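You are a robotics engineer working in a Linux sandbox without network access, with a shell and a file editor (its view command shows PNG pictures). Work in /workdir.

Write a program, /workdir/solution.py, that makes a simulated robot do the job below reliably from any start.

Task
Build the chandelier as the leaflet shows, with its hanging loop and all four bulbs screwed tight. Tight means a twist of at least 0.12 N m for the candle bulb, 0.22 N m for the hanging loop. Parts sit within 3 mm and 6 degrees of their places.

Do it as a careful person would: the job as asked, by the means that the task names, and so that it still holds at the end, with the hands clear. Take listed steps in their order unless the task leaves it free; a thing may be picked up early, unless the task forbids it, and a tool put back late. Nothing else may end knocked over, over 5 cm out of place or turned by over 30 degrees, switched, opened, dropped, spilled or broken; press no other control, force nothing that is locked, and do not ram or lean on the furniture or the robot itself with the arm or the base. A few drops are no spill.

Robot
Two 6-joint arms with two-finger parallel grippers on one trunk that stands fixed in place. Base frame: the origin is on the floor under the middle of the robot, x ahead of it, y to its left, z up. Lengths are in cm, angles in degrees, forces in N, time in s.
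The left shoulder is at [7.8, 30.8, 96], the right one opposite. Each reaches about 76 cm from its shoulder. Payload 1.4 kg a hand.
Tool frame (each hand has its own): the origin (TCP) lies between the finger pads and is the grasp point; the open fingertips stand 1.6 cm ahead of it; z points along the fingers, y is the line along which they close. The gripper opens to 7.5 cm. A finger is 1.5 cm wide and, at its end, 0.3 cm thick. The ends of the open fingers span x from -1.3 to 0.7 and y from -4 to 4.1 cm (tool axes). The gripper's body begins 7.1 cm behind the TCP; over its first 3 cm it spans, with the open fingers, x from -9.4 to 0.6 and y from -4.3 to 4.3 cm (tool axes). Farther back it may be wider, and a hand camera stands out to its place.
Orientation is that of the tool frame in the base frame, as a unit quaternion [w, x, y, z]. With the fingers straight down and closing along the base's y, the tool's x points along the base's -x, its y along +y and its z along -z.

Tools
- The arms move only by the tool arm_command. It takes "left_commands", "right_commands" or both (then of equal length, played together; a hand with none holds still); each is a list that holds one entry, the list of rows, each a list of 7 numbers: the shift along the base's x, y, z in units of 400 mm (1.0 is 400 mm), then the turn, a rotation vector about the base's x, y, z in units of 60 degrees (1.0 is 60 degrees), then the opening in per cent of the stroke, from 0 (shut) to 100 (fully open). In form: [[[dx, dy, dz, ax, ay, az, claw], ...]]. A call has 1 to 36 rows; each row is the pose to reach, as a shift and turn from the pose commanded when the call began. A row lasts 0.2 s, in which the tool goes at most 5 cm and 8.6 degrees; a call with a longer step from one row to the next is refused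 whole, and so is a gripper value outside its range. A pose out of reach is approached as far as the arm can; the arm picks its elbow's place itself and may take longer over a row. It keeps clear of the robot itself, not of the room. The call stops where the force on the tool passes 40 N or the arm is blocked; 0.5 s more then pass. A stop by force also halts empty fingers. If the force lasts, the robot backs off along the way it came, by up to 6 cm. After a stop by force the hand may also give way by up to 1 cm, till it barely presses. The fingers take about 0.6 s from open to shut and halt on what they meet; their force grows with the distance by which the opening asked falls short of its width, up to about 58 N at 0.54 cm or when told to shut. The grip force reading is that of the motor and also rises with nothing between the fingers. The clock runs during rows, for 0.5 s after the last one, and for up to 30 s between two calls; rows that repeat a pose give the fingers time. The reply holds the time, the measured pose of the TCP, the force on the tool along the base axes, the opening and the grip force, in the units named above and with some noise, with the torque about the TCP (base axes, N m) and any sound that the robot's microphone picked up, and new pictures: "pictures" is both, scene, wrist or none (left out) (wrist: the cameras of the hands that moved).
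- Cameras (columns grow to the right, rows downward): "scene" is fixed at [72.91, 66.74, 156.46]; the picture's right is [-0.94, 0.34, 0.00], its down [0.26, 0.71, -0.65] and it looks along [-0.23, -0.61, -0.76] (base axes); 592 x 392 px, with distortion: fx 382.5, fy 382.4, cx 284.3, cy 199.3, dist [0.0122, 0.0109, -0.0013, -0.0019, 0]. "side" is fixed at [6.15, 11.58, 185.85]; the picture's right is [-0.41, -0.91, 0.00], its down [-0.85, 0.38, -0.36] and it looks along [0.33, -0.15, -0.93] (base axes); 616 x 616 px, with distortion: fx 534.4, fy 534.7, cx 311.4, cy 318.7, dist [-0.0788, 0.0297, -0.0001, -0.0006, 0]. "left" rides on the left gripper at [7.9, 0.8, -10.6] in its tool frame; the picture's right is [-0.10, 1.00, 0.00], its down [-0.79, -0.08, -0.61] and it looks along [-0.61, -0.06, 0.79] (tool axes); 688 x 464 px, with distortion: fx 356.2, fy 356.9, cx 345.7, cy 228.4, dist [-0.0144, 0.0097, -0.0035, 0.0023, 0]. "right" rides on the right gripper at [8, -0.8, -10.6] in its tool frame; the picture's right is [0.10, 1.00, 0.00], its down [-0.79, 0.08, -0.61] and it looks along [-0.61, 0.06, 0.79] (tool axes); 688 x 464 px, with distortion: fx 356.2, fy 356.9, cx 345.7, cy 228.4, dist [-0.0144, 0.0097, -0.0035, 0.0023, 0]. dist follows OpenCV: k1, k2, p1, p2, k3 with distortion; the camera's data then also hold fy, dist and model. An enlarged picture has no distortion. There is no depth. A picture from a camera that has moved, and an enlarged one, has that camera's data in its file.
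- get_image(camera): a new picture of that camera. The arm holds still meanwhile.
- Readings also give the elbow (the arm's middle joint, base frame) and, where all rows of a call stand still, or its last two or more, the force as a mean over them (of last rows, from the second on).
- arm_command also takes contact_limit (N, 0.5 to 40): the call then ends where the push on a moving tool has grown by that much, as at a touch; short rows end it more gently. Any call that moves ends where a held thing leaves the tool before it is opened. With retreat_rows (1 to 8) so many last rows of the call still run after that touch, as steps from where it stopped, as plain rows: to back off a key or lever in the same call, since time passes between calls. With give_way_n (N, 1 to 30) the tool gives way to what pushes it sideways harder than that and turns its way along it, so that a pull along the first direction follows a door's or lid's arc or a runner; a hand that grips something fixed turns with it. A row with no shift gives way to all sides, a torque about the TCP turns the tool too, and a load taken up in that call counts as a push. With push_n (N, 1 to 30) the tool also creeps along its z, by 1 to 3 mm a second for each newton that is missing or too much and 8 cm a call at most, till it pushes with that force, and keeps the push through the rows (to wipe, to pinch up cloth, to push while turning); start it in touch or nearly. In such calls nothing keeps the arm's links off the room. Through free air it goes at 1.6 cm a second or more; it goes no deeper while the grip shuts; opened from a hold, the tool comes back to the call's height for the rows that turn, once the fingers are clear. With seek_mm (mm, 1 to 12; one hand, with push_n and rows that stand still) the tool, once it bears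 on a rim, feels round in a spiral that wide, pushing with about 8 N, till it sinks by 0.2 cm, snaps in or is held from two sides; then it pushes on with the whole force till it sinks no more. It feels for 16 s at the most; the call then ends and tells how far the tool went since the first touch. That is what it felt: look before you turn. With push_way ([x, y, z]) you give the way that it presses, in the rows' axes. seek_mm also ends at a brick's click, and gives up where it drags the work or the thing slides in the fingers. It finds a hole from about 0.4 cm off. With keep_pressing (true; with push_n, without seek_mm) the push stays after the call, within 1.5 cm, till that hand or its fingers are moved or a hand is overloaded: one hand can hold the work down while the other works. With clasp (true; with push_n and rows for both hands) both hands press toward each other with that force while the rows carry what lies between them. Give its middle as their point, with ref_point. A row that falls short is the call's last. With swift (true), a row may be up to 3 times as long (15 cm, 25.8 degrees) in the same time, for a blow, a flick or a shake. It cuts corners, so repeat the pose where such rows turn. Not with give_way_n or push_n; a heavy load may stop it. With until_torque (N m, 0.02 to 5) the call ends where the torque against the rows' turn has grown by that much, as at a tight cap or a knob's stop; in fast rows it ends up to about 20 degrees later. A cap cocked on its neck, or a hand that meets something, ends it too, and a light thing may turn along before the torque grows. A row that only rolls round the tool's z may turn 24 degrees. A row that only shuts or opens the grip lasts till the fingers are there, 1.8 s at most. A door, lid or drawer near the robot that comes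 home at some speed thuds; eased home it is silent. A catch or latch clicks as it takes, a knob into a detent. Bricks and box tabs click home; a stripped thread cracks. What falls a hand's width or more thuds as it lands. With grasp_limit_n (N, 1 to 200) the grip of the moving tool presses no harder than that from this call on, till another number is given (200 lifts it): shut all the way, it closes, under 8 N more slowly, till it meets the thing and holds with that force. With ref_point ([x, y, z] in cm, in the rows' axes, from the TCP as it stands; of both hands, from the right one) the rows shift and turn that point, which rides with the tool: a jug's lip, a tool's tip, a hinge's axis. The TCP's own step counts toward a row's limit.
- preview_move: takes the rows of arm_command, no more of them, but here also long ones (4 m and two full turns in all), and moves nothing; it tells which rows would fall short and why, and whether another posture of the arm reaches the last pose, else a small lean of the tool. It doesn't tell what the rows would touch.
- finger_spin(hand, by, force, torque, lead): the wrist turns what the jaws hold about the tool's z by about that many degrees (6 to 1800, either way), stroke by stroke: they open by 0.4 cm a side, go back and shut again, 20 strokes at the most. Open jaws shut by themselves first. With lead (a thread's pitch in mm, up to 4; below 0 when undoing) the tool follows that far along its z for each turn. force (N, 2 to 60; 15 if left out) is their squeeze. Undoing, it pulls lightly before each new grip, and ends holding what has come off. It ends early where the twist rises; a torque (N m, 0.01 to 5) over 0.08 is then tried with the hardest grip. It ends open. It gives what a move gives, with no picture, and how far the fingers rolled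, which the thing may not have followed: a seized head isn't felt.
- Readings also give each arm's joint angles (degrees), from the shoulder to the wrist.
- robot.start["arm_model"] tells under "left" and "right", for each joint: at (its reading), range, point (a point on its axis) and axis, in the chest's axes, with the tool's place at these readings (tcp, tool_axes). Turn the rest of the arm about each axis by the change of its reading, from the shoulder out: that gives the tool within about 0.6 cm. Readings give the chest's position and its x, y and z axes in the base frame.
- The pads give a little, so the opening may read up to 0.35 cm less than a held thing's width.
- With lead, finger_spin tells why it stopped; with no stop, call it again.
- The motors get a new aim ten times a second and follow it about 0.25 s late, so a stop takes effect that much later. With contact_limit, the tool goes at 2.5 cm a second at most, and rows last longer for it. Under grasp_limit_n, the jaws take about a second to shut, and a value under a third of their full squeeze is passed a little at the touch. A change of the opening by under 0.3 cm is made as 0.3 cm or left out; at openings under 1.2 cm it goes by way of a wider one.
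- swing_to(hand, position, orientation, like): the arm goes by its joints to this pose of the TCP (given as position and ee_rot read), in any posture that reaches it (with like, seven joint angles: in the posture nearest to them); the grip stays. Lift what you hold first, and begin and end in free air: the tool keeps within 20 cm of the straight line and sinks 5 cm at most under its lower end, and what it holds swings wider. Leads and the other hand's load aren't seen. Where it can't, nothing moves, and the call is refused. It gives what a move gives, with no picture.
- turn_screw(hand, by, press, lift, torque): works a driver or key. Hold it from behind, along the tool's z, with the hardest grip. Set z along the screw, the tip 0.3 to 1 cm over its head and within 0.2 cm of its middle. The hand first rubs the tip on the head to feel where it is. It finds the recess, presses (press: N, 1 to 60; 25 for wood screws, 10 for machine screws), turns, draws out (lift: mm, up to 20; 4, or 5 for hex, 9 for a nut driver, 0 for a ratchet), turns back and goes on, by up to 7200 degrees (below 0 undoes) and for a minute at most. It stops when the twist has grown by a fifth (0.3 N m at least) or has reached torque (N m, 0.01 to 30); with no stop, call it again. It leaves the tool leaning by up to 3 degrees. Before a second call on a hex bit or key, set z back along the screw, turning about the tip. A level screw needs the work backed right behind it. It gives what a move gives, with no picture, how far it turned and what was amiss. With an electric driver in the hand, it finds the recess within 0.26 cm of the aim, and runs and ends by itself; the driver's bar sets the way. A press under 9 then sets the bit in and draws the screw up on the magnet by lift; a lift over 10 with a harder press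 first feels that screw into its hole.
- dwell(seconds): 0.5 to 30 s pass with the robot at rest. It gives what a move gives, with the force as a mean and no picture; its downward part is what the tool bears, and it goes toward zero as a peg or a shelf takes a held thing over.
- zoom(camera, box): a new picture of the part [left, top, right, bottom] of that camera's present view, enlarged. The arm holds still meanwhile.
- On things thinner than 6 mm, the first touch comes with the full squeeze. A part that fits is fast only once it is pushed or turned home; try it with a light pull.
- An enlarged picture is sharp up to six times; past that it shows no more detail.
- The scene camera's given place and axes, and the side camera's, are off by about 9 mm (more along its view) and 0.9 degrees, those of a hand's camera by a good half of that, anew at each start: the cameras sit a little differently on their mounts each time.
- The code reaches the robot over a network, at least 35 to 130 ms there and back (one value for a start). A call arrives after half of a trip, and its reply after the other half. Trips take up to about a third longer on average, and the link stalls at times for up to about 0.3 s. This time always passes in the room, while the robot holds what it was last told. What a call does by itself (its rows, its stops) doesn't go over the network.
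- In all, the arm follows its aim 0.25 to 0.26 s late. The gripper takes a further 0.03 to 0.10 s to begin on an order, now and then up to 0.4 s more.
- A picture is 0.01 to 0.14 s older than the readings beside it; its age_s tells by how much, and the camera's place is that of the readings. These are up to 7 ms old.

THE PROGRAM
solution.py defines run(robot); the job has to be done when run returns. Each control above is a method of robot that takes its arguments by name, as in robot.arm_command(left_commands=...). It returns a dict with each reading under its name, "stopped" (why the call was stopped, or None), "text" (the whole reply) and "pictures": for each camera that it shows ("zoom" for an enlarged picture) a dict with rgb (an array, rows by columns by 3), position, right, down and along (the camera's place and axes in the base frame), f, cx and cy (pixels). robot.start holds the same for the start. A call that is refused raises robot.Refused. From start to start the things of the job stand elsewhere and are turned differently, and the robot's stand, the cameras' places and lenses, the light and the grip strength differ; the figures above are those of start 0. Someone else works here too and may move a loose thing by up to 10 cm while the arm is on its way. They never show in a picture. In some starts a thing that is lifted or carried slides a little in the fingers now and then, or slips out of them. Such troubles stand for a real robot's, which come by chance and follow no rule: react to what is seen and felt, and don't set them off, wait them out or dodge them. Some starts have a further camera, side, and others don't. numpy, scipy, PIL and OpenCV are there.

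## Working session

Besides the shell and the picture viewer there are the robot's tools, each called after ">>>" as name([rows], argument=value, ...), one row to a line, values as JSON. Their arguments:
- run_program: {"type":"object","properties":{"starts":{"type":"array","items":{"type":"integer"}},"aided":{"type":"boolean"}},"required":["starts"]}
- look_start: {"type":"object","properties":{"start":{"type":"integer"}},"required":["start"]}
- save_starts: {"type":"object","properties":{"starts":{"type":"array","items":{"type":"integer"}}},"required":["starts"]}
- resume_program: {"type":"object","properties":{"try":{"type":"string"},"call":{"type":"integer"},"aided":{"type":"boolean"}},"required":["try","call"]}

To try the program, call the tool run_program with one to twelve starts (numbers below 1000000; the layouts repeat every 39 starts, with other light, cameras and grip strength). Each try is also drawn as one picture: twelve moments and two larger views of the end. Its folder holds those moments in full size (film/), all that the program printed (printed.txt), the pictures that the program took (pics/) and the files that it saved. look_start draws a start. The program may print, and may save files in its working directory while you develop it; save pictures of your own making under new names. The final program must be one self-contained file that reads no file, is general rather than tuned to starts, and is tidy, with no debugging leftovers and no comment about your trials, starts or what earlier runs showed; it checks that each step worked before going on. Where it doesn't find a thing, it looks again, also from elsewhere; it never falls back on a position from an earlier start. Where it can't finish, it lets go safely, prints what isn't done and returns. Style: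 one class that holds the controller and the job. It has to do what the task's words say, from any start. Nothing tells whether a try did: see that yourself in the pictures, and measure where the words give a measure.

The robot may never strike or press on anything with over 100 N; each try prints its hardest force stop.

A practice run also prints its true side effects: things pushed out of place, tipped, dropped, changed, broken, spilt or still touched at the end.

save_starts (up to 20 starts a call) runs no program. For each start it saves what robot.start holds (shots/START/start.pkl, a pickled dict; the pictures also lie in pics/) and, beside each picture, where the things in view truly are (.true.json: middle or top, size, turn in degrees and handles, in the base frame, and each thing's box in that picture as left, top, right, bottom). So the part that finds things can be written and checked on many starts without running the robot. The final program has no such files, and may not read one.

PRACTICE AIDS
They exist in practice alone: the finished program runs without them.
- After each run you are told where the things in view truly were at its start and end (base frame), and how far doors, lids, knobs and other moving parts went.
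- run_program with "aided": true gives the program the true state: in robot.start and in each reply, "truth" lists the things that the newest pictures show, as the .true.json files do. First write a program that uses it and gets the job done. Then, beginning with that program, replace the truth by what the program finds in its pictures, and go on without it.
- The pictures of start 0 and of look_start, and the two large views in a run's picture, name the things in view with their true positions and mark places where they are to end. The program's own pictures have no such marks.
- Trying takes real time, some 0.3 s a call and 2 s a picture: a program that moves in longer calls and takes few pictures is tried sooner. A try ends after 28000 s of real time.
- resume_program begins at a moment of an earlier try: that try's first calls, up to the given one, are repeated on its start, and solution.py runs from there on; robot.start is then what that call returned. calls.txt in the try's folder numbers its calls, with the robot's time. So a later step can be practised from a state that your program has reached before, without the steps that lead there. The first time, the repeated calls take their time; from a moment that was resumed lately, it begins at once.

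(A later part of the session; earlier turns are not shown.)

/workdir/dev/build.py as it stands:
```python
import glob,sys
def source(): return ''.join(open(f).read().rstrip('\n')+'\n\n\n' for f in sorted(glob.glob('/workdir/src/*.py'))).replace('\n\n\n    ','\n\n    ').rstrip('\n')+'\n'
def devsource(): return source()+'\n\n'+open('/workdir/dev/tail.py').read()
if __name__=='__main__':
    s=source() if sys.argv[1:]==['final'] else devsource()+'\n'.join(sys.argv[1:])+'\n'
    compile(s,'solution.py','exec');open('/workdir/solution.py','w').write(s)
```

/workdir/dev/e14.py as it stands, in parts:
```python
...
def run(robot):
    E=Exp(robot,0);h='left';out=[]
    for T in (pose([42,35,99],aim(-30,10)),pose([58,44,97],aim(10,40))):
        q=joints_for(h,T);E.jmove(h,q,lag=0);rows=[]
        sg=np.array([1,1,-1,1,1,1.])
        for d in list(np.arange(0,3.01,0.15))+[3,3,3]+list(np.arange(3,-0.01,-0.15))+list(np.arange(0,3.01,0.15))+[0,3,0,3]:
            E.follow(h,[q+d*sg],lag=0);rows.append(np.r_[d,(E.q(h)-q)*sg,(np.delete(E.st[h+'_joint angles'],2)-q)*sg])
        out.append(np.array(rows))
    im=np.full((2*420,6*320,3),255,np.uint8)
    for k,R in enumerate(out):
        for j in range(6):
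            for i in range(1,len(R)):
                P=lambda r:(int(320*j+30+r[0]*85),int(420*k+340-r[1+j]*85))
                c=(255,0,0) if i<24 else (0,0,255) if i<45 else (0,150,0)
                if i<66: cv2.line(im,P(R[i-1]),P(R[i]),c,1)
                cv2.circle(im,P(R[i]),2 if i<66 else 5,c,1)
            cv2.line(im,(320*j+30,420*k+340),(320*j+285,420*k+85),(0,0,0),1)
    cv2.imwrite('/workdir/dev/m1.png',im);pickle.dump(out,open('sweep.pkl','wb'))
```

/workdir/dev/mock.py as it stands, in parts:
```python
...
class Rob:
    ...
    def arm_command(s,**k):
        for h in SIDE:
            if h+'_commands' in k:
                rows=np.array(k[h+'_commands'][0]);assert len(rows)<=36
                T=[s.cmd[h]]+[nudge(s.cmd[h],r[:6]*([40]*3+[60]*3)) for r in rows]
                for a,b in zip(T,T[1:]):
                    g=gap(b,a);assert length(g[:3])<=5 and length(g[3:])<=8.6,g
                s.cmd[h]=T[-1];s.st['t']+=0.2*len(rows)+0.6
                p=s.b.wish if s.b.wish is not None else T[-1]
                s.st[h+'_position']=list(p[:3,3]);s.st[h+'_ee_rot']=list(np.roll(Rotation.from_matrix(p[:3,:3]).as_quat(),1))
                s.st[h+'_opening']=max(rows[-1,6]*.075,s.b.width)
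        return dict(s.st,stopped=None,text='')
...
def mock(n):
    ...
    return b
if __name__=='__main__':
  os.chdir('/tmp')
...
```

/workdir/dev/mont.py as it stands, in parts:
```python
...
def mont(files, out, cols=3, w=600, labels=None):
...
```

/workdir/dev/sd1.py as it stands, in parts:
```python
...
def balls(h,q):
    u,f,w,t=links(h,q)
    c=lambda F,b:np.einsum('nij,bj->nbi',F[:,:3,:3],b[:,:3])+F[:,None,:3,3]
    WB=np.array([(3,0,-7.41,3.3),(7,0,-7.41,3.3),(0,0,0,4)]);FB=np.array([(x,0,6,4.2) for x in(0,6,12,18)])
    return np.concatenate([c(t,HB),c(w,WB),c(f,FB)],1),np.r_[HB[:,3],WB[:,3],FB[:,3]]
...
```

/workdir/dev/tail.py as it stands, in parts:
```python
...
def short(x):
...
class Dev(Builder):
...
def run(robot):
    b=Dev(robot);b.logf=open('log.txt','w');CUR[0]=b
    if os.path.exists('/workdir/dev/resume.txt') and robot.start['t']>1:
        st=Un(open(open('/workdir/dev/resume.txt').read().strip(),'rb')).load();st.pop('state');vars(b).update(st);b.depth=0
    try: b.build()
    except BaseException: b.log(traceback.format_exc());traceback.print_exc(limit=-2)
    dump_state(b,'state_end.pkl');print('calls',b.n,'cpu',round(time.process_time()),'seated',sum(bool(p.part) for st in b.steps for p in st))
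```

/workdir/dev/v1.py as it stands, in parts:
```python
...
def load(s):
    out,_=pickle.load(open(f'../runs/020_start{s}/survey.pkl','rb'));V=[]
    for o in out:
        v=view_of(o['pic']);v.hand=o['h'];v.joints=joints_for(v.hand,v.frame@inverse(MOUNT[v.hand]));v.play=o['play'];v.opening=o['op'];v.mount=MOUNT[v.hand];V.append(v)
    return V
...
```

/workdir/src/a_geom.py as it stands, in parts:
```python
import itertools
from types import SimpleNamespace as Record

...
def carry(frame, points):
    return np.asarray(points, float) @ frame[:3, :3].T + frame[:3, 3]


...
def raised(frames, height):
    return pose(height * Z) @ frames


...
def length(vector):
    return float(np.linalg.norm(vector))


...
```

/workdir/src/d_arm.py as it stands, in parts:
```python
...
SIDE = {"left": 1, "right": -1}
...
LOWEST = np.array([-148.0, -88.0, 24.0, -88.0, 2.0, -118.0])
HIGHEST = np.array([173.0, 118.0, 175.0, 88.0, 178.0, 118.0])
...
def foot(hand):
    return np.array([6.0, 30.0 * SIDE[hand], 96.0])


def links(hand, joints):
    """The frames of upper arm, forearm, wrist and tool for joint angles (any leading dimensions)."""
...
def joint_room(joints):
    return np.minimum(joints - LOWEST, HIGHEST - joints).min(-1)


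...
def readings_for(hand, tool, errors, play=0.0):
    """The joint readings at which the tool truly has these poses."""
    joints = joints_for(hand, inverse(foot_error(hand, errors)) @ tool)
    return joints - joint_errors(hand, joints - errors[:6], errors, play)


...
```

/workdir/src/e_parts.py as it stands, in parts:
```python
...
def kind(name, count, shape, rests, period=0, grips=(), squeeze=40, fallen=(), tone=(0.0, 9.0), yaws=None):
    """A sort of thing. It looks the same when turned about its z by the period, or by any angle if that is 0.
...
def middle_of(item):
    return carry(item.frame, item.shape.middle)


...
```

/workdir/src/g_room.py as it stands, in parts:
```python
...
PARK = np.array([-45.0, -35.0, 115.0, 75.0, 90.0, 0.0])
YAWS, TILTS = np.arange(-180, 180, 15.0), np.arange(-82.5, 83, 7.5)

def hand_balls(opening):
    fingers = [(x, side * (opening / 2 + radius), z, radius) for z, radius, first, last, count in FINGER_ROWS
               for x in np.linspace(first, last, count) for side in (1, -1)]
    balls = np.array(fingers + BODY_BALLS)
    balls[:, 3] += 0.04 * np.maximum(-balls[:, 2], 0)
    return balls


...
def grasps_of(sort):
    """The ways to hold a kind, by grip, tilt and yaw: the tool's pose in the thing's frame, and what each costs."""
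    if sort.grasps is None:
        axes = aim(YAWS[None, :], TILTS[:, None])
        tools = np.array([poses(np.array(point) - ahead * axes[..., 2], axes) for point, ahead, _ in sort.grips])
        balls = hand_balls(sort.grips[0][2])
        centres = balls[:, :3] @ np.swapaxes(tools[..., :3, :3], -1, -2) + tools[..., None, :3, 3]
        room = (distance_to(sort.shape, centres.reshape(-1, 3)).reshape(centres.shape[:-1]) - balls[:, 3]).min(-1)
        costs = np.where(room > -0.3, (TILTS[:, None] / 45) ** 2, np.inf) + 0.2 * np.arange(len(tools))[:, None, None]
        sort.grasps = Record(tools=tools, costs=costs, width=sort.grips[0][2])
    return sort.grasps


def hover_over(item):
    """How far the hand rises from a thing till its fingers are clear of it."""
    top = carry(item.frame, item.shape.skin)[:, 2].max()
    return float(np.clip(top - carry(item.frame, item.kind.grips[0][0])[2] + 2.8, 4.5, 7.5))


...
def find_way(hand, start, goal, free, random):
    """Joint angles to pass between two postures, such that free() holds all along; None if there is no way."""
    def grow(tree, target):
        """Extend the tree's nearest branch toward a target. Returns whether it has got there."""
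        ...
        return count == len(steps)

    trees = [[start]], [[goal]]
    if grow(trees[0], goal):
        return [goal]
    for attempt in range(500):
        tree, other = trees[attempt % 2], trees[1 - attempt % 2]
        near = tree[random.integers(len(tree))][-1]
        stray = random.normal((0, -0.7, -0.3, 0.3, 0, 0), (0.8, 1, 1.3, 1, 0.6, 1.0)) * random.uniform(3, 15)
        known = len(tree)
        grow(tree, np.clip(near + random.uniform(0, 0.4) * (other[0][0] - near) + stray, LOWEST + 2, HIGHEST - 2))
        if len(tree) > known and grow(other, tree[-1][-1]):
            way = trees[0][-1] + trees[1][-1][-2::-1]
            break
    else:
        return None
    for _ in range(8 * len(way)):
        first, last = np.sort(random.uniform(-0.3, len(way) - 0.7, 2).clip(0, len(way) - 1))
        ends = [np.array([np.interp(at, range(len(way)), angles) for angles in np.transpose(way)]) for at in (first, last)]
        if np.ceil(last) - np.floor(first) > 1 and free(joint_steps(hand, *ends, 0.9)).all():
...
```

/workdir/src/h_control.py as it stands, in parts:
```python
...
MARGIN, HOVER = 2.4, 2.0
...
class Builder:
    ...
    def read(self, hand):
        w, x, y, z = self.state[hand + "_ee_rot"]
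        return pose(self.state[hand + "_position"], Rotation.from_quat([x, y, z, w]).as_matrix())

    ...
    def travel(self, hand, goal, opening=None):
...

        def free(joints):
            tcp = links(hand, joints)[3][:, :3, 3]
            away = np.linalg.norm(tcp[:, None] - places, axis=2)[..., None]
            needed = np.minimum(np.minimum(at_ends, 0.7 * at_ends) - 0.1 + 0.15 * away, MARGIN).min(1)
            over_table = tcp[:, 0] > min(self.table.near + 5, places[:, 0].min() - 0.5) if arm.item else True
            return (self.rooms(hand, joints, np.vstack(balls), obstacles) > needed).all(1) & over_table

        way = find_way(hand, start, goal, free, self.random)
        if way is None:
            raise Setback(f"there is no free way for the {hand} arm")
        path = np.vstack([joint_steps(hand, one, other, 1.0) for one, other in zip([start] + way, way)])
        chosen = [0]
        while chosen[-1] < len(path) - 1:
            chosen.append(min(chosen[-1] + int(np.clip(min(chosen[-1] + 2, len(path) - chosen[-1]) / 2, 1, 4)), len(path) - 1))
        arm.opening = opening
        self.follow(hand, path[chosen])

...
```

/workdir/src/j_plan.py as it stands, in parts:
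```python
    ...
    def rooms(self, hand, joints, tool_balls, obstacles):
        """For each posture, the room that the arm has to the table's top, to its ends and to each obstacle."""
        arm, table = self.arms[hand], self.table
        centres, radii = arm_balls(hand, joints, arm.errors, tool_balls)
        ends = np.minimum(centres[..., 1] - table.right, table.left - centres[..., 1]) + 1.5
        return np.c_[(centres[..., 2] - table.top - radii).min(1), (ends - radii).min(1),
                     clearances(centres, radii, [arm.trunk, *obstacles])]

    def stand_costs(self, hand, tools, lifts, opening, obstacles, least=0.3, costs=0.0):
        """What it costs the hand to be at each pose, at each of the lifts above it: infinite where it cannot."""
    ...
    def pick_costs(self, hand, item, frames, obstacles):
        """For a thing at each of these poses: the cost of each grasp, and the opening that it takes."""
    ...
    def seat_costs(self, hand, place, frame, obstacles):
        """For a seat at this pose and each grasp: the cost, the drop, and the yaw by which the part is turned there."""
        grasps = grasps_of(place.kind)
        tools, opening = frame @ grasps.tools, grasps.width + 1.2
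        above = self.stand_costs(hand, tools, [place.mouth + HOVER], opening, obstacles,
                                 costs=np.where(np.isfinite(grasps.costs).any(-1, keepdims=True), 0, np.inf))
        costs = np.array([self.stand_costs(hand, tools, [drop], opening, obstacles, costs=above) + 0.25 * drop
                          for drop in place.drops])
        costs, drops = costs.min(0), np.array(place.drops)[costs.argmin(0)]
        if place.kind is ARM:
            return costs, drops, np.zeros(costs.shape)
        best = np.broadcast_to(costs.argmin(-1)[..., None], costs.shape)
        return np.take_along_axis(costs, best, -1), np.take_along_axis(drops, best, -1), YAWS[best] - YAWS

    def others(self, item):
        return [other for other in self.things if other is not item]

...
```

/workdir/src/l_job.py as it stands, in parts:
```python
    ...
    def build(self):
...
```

```bash
cd /workdir/dev; sleep 45; cat /tmp/o1.txt | grep -v '^ \|^$\|Trace\|During'; for n in 1 2 3 7 8; do echo == $n; grep -v ' \. ' /tmp/mock$n.txt | grep -v grip | cut -c1-200 | tail -7; done
```

```text
Setback: there is no free way for the right arm
RuntimeError: holding
Setback: there is no free way for the left arm
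RuntimeError: holding
there is no free way for the right arm
1 calls 84 t 162 pics 21 cpu 25 seated 3
no hand can move the candle bulb
no hand can move the candle bulb
no hand can move the candle bulb
no hand can move the candle bulb
no hand can move the candle bulb
no hand can move the candle bulb
no hand can move the candle bulb
no hand can move the candle bulb
no hand can move the candle bulb
no hand can move the candle bulb
no hand can move the candle bulb
no hand can move the candle bulb
there is no free way for the left arm
2 calls 73 t 139 pics 19 cpu 55 seated 2
3 calls 449 t 1090 pics 73 cpu 48 seated 20
no hand can move the candle bulb
no hand can move the candle bulb
no hand can move the candle bulb
no hand can move the candle bulb
no hand can move the candle bulb
no hand can move the candle bulb
no hand can move the candle bulb
no hand can move the candle bulb
no hand can move the candle bulb
no hand can move the candle bulb
no hand can move the candle bulb
no hand can move the candle bulb
no hand can move the candle bulb
no hand can move the candle bulb
no hand can move the arm
no hand can move the arm
no hand can move the arm
no hand can move the arm
no hand can move the arm
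no hand can move the arm
no hand can move the arm
7 calls 48 t 91 pics 12 cpu 42 seated 2
== 1
  78  143.6  -> choose {cost=6.33 item=arm@[38.14 16.02 80.7 ] seat=seat:arm180 hand=right grasp=<[ 9.6  0.  10.2] tilt 45 yaw 30> opening=4.16 drop=0.15 yaw=0.00} 
  78  143.6  take
  84  161.8  insert
  84  161.8  -> insert SETBACK there is no free way for the right arm cpu 3.7
  84  161.8 -> mount SETBACK there is no free way for the right arm cpu 4.0
  84  161.8 recover
  84  161.8 -> recover EXC 
== 2
  68  130.8  -> choose {cost=7.48 item=arm@[29.05 21.07 80.7 ] seat=seat:arm-90 hand=left grasp=<[ 9.39  0.12 11.18] tilt 52 yaw 150> opening=2.86 drop=0.15 yaw=0.00} 
  68  130.8  take
  73  139.4  insert
  73  139.4  -> insert SETBACK there is no free way for the left arm cpu 3.6
  73  139.4 -> mount SETBACK there is no free way for the left arm cpu 4.0
  73  139.4 recover
  73  139.4 -> recover EXC 
== 3
 397  936.6  -> choose {cost=3.65 item=bulb@[61.92 -4.24 75.64] seat=seat:bulb-90 hand=right grasp=<[-0.61 -0.16  5.04] tilt 45 yaw 15> opening=4.44 drop=0.86 yaw=240.00} 
 397  936.6  take
 403  953.0  insert
 404  959.0   -> aim_at <[24.04 -7.4  84.84] tilt 0 yaw -135> 
 409  964.0  screw bulb@[24.04 -7.4  90.25]
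 409  964.0   -> choose_strokes {cost=2.11 hand=right tilt=0.00 opening=4.94 low=290.00 high=530.00 entry=315.00} 
 448 1085.8  -> screw [right, True] 
== 7
  47   85.2 -> mount SETBACK no hand can move the arm cpu 0.6
  47   85.2 recover
  47   85.2 mount
  47   85.2  -> choose {cost=inf item=arm@[28.45 25.92 80.7 ] seat=seat:arm90} 
  47   85.2  -> choose_spot {cost=inf} 
  47   85.2 -> mount SETBACK no hand can move the arm cpu 0.6
  47   85.2 recover
== 8
  47   77.6  -> choose {cost=5.35 item=arm@[33.13 16.29 80.7 ] seat=seat:arm180 hand=right grasp=<[ 9.6  0.  10.2] tilt 30 yaw 30> opening=4.16 drop=0.15 yaw=0.00} 
  47   77.6  take
  53   96.2  insert
  53   96.2  -> insert SETBACK there is no free way for the right arm cpu 3.6
  53   96.2 -> mount SETBACK there is no free way for the right arm cpu 4.2
  53   96.2 recover
  53   96.2 -> recover EXC 
```

```bash
cd /workdir/dev; cat > m1.py <<'EOF'
from mock import *
import mock as M
os.chdir('/tmp')
b=mock(sys.argv[1])
_f=M.find_way
def fw(hand,start,goal,free,random):
    seen=[]
    def fr(j):
        r=free(j);k=np.r_[r,False].argmin();seen.append((j[0],j[min(k,len(j)-1)],k));return r
    r=_f(hand,start,goal,fr,random)
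    if r is None:
        print(hand,start,goal,free(np.array([start,goal])))
        P=links(hand,np.array([q for _,q,k in seen]))[3][:,:3,3];K=np.array([k for *_,k in seen]);E=links(hand,np.array([start,goal]))[3][:,:3,3]
        near=np.array([length(q-start)<length(q-goal) for _,q,k in seen]);print(E)
        for m in (near,~near): print(m.sum(),(K[m]>2).sum(),P[m].min(0),P[m].max(0))
        arm=b.arms[hand];balls=[hand_balls(b.state[hand+'_opening'])]
        if arm.item: sk=carry(arm.held,arm.item.shape.skin);balls.append(np.c_[sk,np.full(len(sk),.2)])
        obs=b.others(arm.item);R=b.rooms(hand,np.array([start,goal]),np.vstack(balls),obs);names=['table','ends','trunk']+[short(o) for o in obs]
        for k in np.flatnonzero(R.min(0)<3): print(names[k],R[:,k].round(1))
        sys.exit()
    return r
M.find_way=fw
try: b.build()
except Exception as e: print(repr(e))
EOF
python m1.py 1 & python m1.py 8; wait
```

```text
right [ 50.64  65.26  25.26  75.45  61.97 112.27] [ 47.77  37.71  87.86  79.58 103.17 -25.92] [ True  True]
[[ 33.35  21.33  93.67]
 [ 29.11 -12.97  88.24]]
84 54 [ 28.07 -23.38  87.69] [ 51.92  20.8  127.39]
615 145 [ 27.98 -28.51  86.81] [ 48.62  14.54 137.42]
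hub@[37.63 -4.5  83.2 ] [9.  0.9]
arm@[ 43.27 -10.14  80.1 ] [9.  1.2]
arm@[31.99  1.14 80.1 ] [5.9 1.4]
right [ 44.72  71.4   26.62  62.29  46.34 108.09] [ 56.03  40.63  94.71  83.24 102.86 -16.31] [ True  True]
[[ 37.71  21.8   91.83]
 [ 22.82 -13.81  87.22]]
83 48 [22.12 -7.15 87.98] [ 51.62  23.74 128.48]
613 150 [ 21.66 -21.67  85.79] [ 51.27  14.39 135.25]
hub@[32.23 -6.   83.2 ] [9.  1.1]
arm@[26.59 -0.37 80.1 ] [9.  1.2]
arm@[ 37.87 -11.64  80.1 ] [9.  1.4]
```

```bash
cd /workdir; sed -i 's/places\[:, 0\].min() - 0.5)/places[:, 0].min() - 3)/; s/- 0.1 + 0.15 \* away/- 0.1 + 0.12 * away/' src/h_control.py; sed -i 's/\* random.uniform(3, 15)/* random.choice((1.5, 4, 8, 14))/' src/g_room.py; cd dev; for n in 2 7 13 17; do echo == $n; grep -v ' \. ' /tmp/mock$n.txt | grep -v grip | grep -B4 -m1 'SETBACK no hand' | cut -c1-330; grep -m1 choose_site /tmp/mock$n.txt; done
cat > m2.py <<'EOF'
"top view of a mock state: python m2.py map statefile"
from mock import *
def topview(b,size=6):
    im=np.full((75*size,170*size,3),235,np.uint8);P=lambda p:(int((85-p[1])*size),int((80-p[0])*size))
    t=b.table;cv2.rectangle(im,P((t.near,t.left)),P((85,t.right)),(150,190,220),-1)
    for h in SIDE:
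        for r in(45,55,65): cv2.circle(im,P(foot(h)),r*size,(170,170,170),1)
    for t in b.things:
        pts=np.array([P(p) for p in carry(t.frame,t.shape.skin)]);cv2.fillPoly(im,[cv2.convexHull(pts)],(60,60,60) if t.kind.grips else (120,150,150))
    for t in b.things: cv2.putText(im,t.kind.name.split()[-1],P(middle_of(t)+(0,-2,0)),0,0.4,(0,0,255),1)
    return im
if __name__=='__main__':
    from mont import mont
    mont([topview(mock(n)) for n in sys.argv[1:]],'/workdir/dev/m1.png',2,900,sys.argv[1:])
EOF
python m2.py 2 7 13 17
```

```text
== 2
  43   91.0 -> make_room False cpu 14.8
  43   91.0 make_room {cost=12.70 frame=<[32.85  0.   74.  ] tilt 0 yaw 45> stays=False}
  43   91.0  -> in_the_way [[bulb@[25.35 -8.28 75.64], [seat:bulb0, seat:bulb90, seat:bulb180, seat:bulb-90]]] 
  43   91.0  -> choose_spot {cost=inf} cpu 0.6
  43   91.0 -> make_room SETBACK no hand can move the candle bulb cpu 0.9
   0    0.0 -> choose_site {cost=12.70 frame=<[32.85  0.   74.  ] tilt 0 yaw 45> stays=False} cpu 6.0
== 7
  22   45.8 -> make_room False cpu 7.0
  22   45.8 make_room {cost=10.47 frame=<[30.75  0.   74.  ] tilt 0 yaw 45> stays=False}
  22   45.8  -> in_the_way [[bulb@[21.94  9.3  75.64], [seat:bulb0, seat:bulb90, seat:bulb180, seat:bulb-90]]] 
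  22   45.8  -> choose_spot {cost=inf} cpu 0.7
  22   45.8 -> make_room SETBACK no hand can move the candle bulb cpu 1.1
   0    0.0 -> choose_site {cost=10.47 frame=<[30.75  0.   74.  ] tilt 0 yaw 45> stays=False} cpu 12.6
== 13
 122  236.6   -> aim_at <[30.99 -6.   89.55] tilt 0 yaw 45> 
 128  243.0 mount
 128  243.0  -> choose {cost=inf item=loop@[ 38.41 -41.23  75.03] seat=seat:loop0} 
 128  243.0  -> choose_spot {cost=inf} 
 128  243.0 -> mount SETBACK no hand can move the hanging loop 
   0    0.0 -> choose_site {cost=14.57 frame=<[30.99 -6.   74.  ] tilt 0 yaw 45> stays=False} cpu 3.7
== 17
 406  927.0  -> screw [left, True] 
 406  927.0 mount
 406  927.0  -> choose {cost=inf item=bulb@[ 56.81 -11.47  75.64] seat=seat:bulb0} 
 406  927.0  -> choose_spot {cost=inf} 
 406  927.0 -> mount SETBACK no hand can move the candle bulb 
   0    0.0 -> choose_site {cost=15.12 frame=<[38.08  3.   74.  ] tilt 0 yaw 45> stays=False} cpu 4.3
```

View /workdir/dev/m1.png

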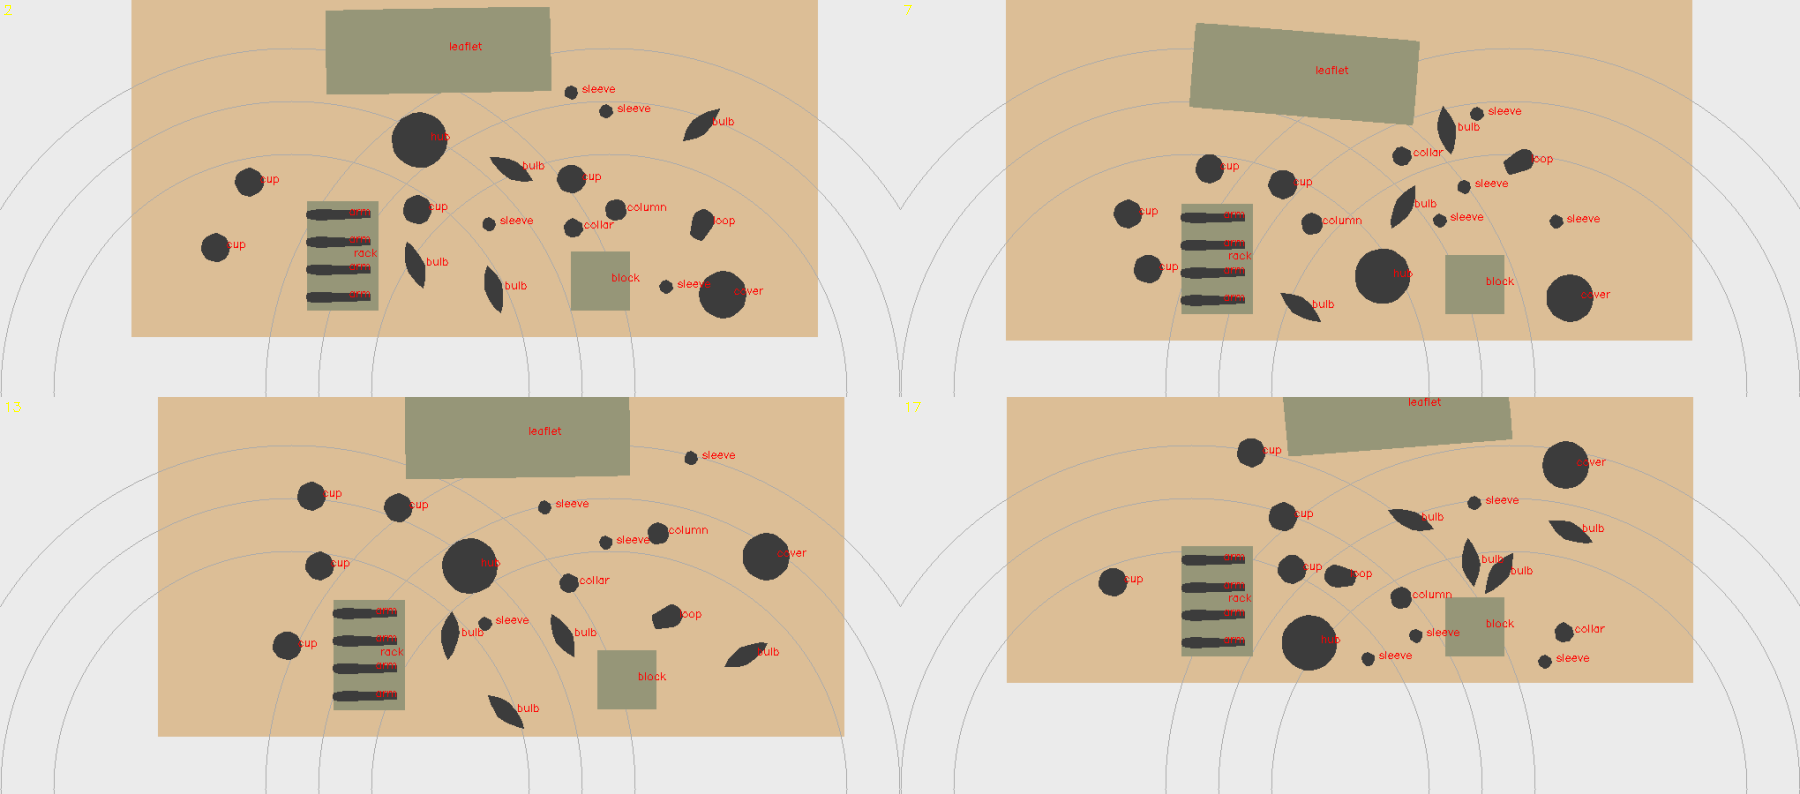

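```bash
cd /workdir/dev; cat > m3.py <<'EOF'
from mock import *
b=mock(sys.argv[1]);p=np.array([float(sys.argv[2]),float(sys.argv[3]),75]);it=min(b.things,key=lambda t:length(middle_of(t)-p));g=grasps_of(it.kind);print(short(it),it.frame)
for h in SIDE:
    c,o=b.pick_costs(h,it,it.frame,b.others(it));print(h,np.isfinite(c).sum(),c.min())
    T=it.frame@g.tools
    for idx in zip(*np.nonzero((T[...,2,2]<-.5)&(abs(T[...,2,1])<.1))):
        if idx[0] or idx[1]%2: continue
        J=np.array([readings_for(h,raised(T[idx],l),b.arms[h].errors) for l in(0,hover_over(it))]);R=b.rooms(h,J,hand_balls(g.width+1.1),b.others(it))
        print('  ',TILTS[idx[1]],YAWS[idx[2]],'own',g.costs[idx].round(1),'jr',joint_room(J).round(0),J[0].round(0),'room',R.min(0)[:3],R.min(0)[3:].min().round(1),c[idx].round(1))
EOF
python m3.py 13 38 -41 | grep -v 'jr \[ *-[0-9][0-9]'; python m3.py 17 57 -11 | grep -v 'jr \[ *-[0-9][0-9]'
```

```text
loop@[ 38.41 -41.23  75.03] [[  0.93   0.1    0.36  37.41]
 [  0.37  -0.25  -0.89 -38.72]
 [ -0.     0.96  -0.27  75.79]
 [  0.     0.     0.     1.  ]]
left 0 inf
right 1 4.1692996712059465
   52.5 -90.0 own inf jr [ -8. -11.] [-33.  83.  49.  96.  65.  25.] room [-2.82 13.65  4.  ] -2.2 inf
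   67.5 -90.0 own inf jr [13.  8.] [-31.  66.  71.  75.  70.  33.] room [-0.15 16.44  4.  ] 2.4 inf
   82.5 -90.0 own 3.4 jr [31. 24.] [-28.  53.  89.  57.  77.  40.] room [ 0.44 19.36  4.  ] 3.1 4.2
bulb@[ 56.81 -11.47  75.64] [[ -0.02  -0.92   0.38  55.06]
 [ -0.04   0.38   0.92 -15.67]
 [ -1.    -0.    -0.05  75.84]
 [  0.     0.     0.     1.  ]]
left 0 inf
right 0 inf
```

```bash
cd /workdir; sed -i 's/np.arange(-82.5, 83, 7.5)/np.arange(-150, 151, 7.5)/' src/g_room.py; python - <<'EOF'
s=open('src/j_plan.py').read()
s=s.replace("""        above = self.stand_costs(hand, tools, [place.mouth + HOVER], opening, obstacles,
                                 costs=np.where(np.isfinite(grasps.costs).any(-1, keepdims=True), 0, np.inf))
""","""        sensible = np.isfinite(grasps.costs).any(-1, keepdims=True) & (np.abs(TILTS[:, None]) <= 90)
        above = self.stand_costs(hand, tools, [place.mouth + HOVER], opening, obstacles, costs=np.where(sensible, 0, np.inf))
""")
open('src/j_plan.py','w').write(s)
s=open('src/g_room.py').read()
s=s.replace("(TILTS[:, None] / 45) ** 2, np.inf)","np.minimum(TILTS[:, None] ** 2 / 45 ** 2, 4), np.inf)")
open('src/g_room.py','w').write(s)
EOF
cd dev; (timeout 560 python mock.py 1 2 3 7 > /tmp/o1.txt 2>&1 &); timeout 560 python mock.py 8 9 13 17 2>&1 | grep -v '^ \|^$\|Trace\|During' | uniq -c; sleep 30; cat /tmp/o1.txt | grep -v '^ \|^$\|Trace\|During' | uniq -c
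```

```text
      1 Setback: there is no free way for the left arm
      1 RuntimeError: holding
      1 there is no free way for the left arm
      1 8 calls 187 t 380 pics 40 cpu 44 seated 11
      1 9 calls 483 t 1150 pics 79 cpu 71 seated 20
      1 13 calls 468 t 1125 pics 79 cpu 134 seated 20
      1 17 calls 469 t 1101 pics 79 cpu 88 seated 20
```

```bash
cd /workdir/dev; python - <<'EOF'
s=open('tail.py').read()
s=s.replace("""    b=Dev(robot);""","""    if robot.start['t']>1: robot.start['pictures']=pickle.load(open('/workdir/shots/0/start.pkl','rb'))['pictures']
    b=Dev(robot);""")
open('tail.py','w').write(s)
EOF
sleep 100; cat /tmp/o1.txt | grep -v '^ \|^$\|Trace\|During' | uniq -c; grep -v ' \. ' /tmp/mock8.txt | grep -v grip | cut -c1-200 | tail -7;  python m1.py 8
```

```text
      1 ValueError: expected a matrix (2-D array), got a 1 array
      6 no hand can move the candle bulb
      1 1 calls 417 t 963 pics 72 cpu 62 seated 19
      1 2 calls 488 t 1151 pics 85 cpu 182 seated 20
      1 3 calls 449 t 1086 pics 73 cpu 80 seated 20
      1 7 calls 408 t 938 pics 72 cpu 103 seated 19
 182  371.2  -> choose {cost=4.54 item=cup@[59.52 28.5  74.85] seat=seat:cup180 hand=left grasp=<[-0.35  0.35  1.79] tilt 45 yaw 135> opening=7.70 drop=1.80 yaw=75.00} 
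 182  371.2  take
 187  379.8  insert
 187  379.8  -> insert SETBACK there is no free way for the left arm cpu 2.6
 187  379.8 -> mount SETBACK there is no free way for the left arm cpu 3.1
 187  379.8 recover
 187  379.8 -> recover EXC 
left [ -6.02  47.94  84.61  14.81  56.7  -38.1 ] [ 53.92  29.72  91.59  26.06  56.34 -38.27] [ True  True]
[[ 59.51  28.75  80.48]
 [ 28.95 -13.29  90.3 ]]
70 63 [25.4   0.88 78.06] [ 68.23  37.64 161.76]
655 154 [ 25.38 -18.12  82.26] [ 56.29  18.71 161.22]
trunk [4.  0.9]
collar@[37.63 -4.5  90.35] [9. 3.]
arm@[ 31.99 -10.14  80.1 ] [9.  1.9]
```

```bash
cd /workdir; python - <<'EOF'
s=open('src/g_room.py').read()
s=s.replace("""        grow(tree, np.clip(near + random.uniform(0, 0.4) * (other[0][0] - near) + stray, LOWEST + 2, HIGHEST - 2))
""","""        pull = max(0, random.uniform(-0.5, 0.4)) * (other[0][0] - near)
        grow(tree, np.clip(near + pull + stray, LOWEST + 2, HIGHEST - 2))
""")
open('src/g_room.py','w').write(s)
s=open('src/h_control.py').read()
s=s.replace("""        def free(joints):
            tcp""","""        def free(joints, care):
            tcp""")
s=s.replace("needed = np.minimum(np.minimum(at_ends, 0.7 * at_ends) - 0.1 + 0.12 * away, MARGIN).min(1)","needed = np.minimum(np.minimum(at_ends, 0.7 * at_ends) - 0.1 + 0.12 * care ** 2 * away, care * MARGIN).min(1)")
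s=s.replace("""        way = find_way(hand, start, goal, free, self.random)
        if way is None:
""","""        for care in (1.0, 0.7, 0.4):
            way = find_way(hand, start, goal, functools.partial(free, care=care), self.random)
            if way:
                break
        else:
""")
open('src/h_control.py','w').write(s)
s=open('src/a_geom.py').read().replace("import itertools\n","import functools\nimport itertools\n")
open('src/a_geom.py','w').write(s)
EOF
cd dev; grep -v ' \. ' /tmp/mock1.txt | grep -v grip | grep -B3 -m1 'SETBACK no hand' | cut -c1-330; python m1.py 8 & python m2.py 1 8 3 9; wait
```

```text
 416  959.2 mount
 416  959.2  -> choose {cost=inf item=bulb@[ 34.11 -41.79  75.64] seat=seat:bulb0} 
 416  959.2  -> choose_spot {cost=inf} 
 416  959.2 -> mount SETBACK no hand can move the candle bulb 
```

View /workdir/dev/m1.png

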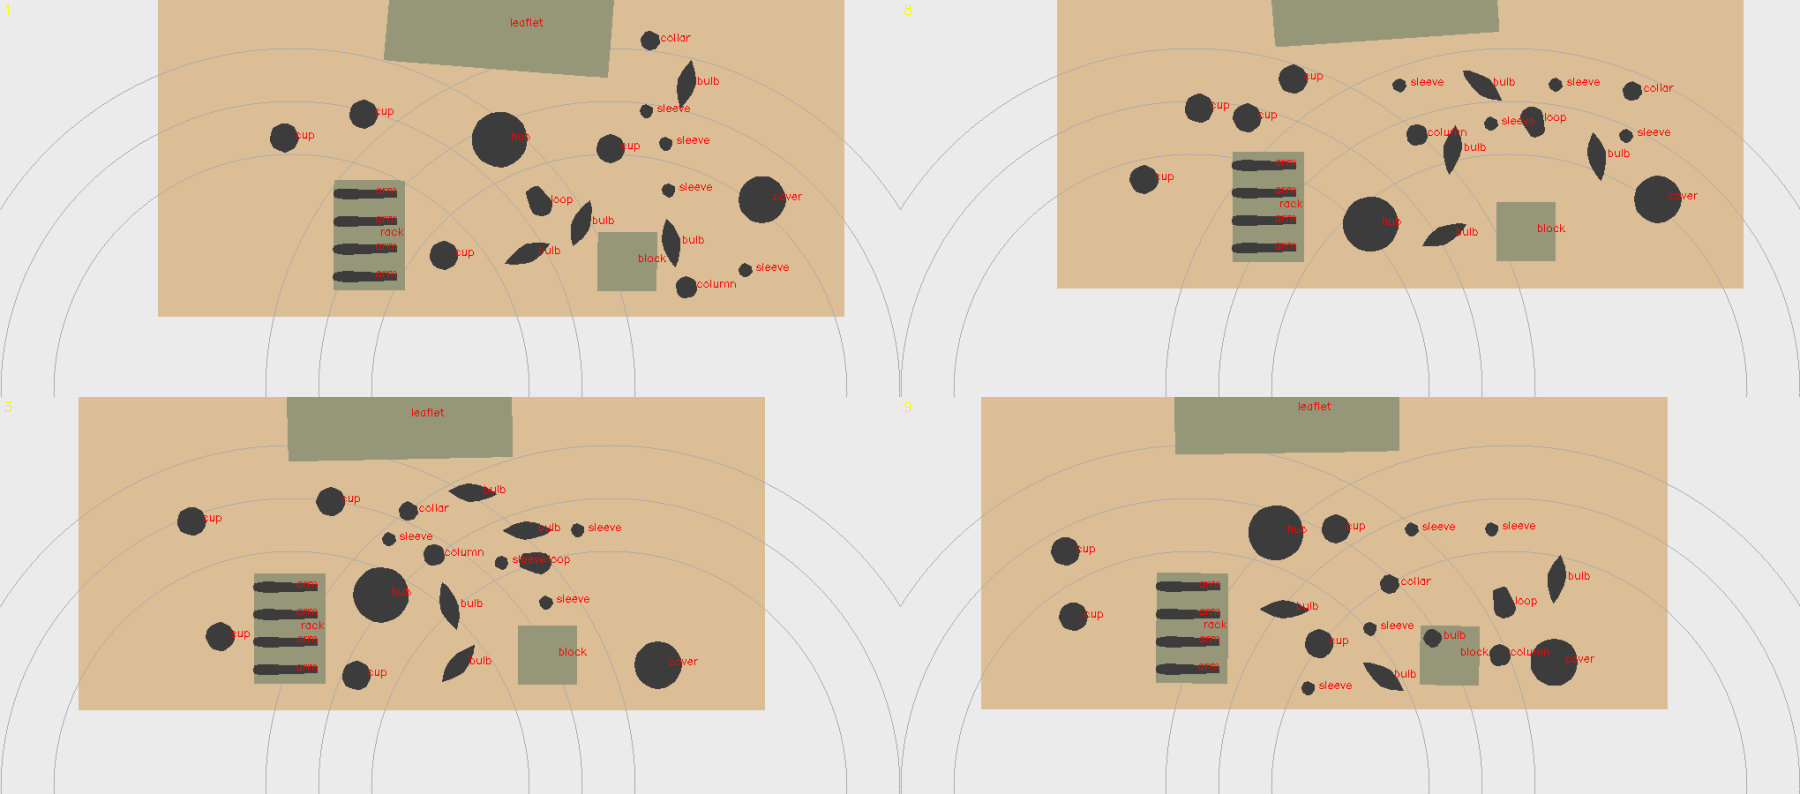

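```bash
cd /workdir; rm -f dev/resume.txt; python dev/build.py
```

```text
(no output)
```

>>> run_program(starts=[3,9])

```text
start 3: the program ran to its end; ended at 409 s after 162 calls; force stops 1, the hardest at 40 N; side effects: lamp arm1 is still touched; picture: runs/022_start3/film.png
truly, at the start (base frame, cm): chandelier hub middle [42.7, 12.9, 83.2], turned -88.0 degrees; chandelier arm middle [28.5, 30.9, 80.7], turned 90.0 degrees; candle cup middle [56.4, 48.6, 74.8], turned 124.0 degrees; candle sleeve middle [53.1, 11.4, 76.6], turned 108.0 degrees; chandelier arm middle [33.7, 30.9, 80.7], turned 90.0 degrees; candle cup middle [60.2, 22.4, 74.8], turned -75.0 degrees; candle sleeve middle [48.8, -9.8, 76.6], turned 23.0 degrees; chandelier arm middle [38.9, 30.9, 80.7], turned 90.0 degrees; candle cup middle [34.7, 43.1, 74.8], turned -78.0 degrees; candle sleeve middle [54.9, -24.1, 76.6], turned 6.0 degrees; chandelier arm middle [44.1, 30.9, 80.7], turned 90.0 degrees; candle cup middle [27.4, 17.4, 74.8], turned -17.0 degrees; candle sleeve middle [41.4, -18.2, 76.6], turned 2.0 degrees; hub cover middle [29.6, -39.4, 75.5], turned -4.0 degrees; oak column middle [50.2, 2.9, 77.9], turned 117.0 degrees; brass collar middle [58.5, 7.7, 74.8], turned 165.0 degrees
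truly, at the end (base frame, cm): chandelier hub middle [32.5, 4.4, 83.2], turned -58.0 degrees; chandelier arm middle [28.5, 30.9, 80.7], turned 90.0 degrees; candle cup middle [56.4, 48.6, 74.8], turned 124.0 degrees; candle sleeve middle [53.1, 11.4, 76.6], turned 108.0 degrees; chandelier arm middle [38.6, 9.9, 84.3], turned 43.0 degrees; candle cup middle [60.2, 22.4, 74.8], turned -75.0 degrees; candle sleeve middle [48.8, -9.8, 76.6], turned 23.0 degrees; chandelier arm middle [38.9, 30.9, 80.7], turned 90.0 degrees; candle cup middle [34.7, 43.1, 74.8], turned -78.0 degrees; candle sleeve middle [54.9, -24.1, 76.6], turned 6.0 degrees; chandelier arm middle [44.1, 30.9, 80.7], turned 90.0 degrees; candle cup middle [27.4, 17.4, 74.8], turned -17.0 degrees; candle sleeve middle [41.4, -18.2, 76.6], turned 2.0 degrees; hub cover middle [29.6, -39.4, 75.5], turned -4.0 degrees; oak column middle [50.2, 2.9, 77.9], turned 117.0 degrees; brass collar middle [58.5, 7.7, 74.8], turned 165.0 degrees
the arm does not go onto its seat
Traceback (most recent call last):
  File "solution.py", line 2042, in f
    r=inner(s,*a,**k);return r
  File "solution.py", line 1816, in insert
    raise Setback(f"the {place.kind.name} does not go onto its seat")
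<run_path>.Setback: the arm does not go onto its seat

During handling of the above exception, another exception occurred:

Traceback (most recent call last):
  File "solution.py", line 2042, in f
    r=inner(s,*a,**k);return r
  File "solution.py", line 1950, in recover
    raise RuntimeError("holding")
RuntimeError: holding
calls 162 cpu 85 seated 0

start 9: the program ran to its end; ended at 402 s after 180 calls; force stops 0; side effects: lamp cover is still touched; picture: runs/022_start9/film.png
truly, at the start (base frame, cm): chandelier hub middle [54.4, 14.4, 83.2], turned 172.0 degrees; chandelier arm middle [28.5, 30.9, 80.7], turned 90.0 degrees; candle cup middle [38.3, 52.5, 74.8], turned 78.0 degrees; candle sleeve middle [36.4, -3.4, 76.6], turned 88.0 degrees; chandelier arm middle [33.7, 30.9, 80.7], turned 90.0 degrees; candle cup middle [50.6, 54.1, 74.8], turned 69.0 degrees; candle sleeve middle [55.3, -26.2, 76.6], turned 94.0 degrees; chandelier arm middle [38.9, 30.9, 80.7], turned 90.0 degrees; candle cup middle [55.2, 3.1, 74.8], turned -177.0 degrees; candle sleeve middle [25.1, 8.1, 76.6], turned -77.0 degrees; chandelier arm middle [44.1, 30.9, 80.7], turned 90.0 degrees; candle cup middle [33.5, 6.1, 74.8], turned 97.0 degrees; candle sleeve middle [55.2, -11.1, 76.6], turned 149.0 degrees; hub cover middle [30.4, -38.2, 75.5], turned 64.0 degrees; oak column middle [31.6, -28.0, 77.9], turned -137.0 degrees; brass collar middle [44.9, -7.1, 74.8], turned -128.0 degrees
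truly, at the end (base frame, cm): chandelier hub middle [35.8, 6.2, 83.2], turned -150.0 degrees; chandelier arm middle [39.7, -0.7, 80.1], turned -61.0 degrees; candle cup middle [38.3, 52.5, 74.8], turned 78.0 degrees; candle sleeve middle [36.4, -3.4, 76.6], turned 88.0 degrees; chandelier arm middle [42.7, 10.1, 80.1], turned 30.0 degrees; candle cup middle [50.6, 54.1, 74.8], turned 69.0 degrees; candle sleeve middle [55.3, -26.2, 76.6], turned 94.0 degrees; chandelier arm middle [29.1, 2.4, 81.2], turned -149.0 degrees; candle cup middle [55.2, 3.1, 74.8], turned -177.0 degrees; candle sleeve middle [25.1, 8.1, 76.6], turned -77.0 degrees; chandelier arm middle [31.9, 13.0, 80.1], turned 120.0 degrees; candle cup middle [47.5, -19.2, 74.8], turned 112.0 degrees; candle sleeve middle [55.2, -11.1, 76.6], turned 149.0 degrees; hub cover middle [37.2, 6.2, 95.4], turned 76.0 degrees; oak column middle [31.6, -28.0, 77.9], turned -137.0 degrees; brass collar middle [44.9, -7.1, 74.8], turned -128.0 degrees
the arm does not sit on its seat
the arm does not sit on its seat
the seat of the hub cover is not where it was
Traceback (most recent call last):
  File "solution.py", line 2042, in f
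    r=inner(s,*a,**k);return r
  File "solution.py", line 1780, in aim_at
    raise Setback(f"the seat of the {item.kind.name} is not where it was")
<run_path>.Setback: the seat of the hub cover is not where it was

During handling of the above exception, another exception occurred:

Traceback (most recent call last):
  File "solution.py", line 2042, in f
    r=inner(s,*a,**k);return r
  File "solution.py", line 1950, in recover
    raise RuntimeError("holding")
RuntimeError: holding
calls 180 cpu 89 seated 4
```

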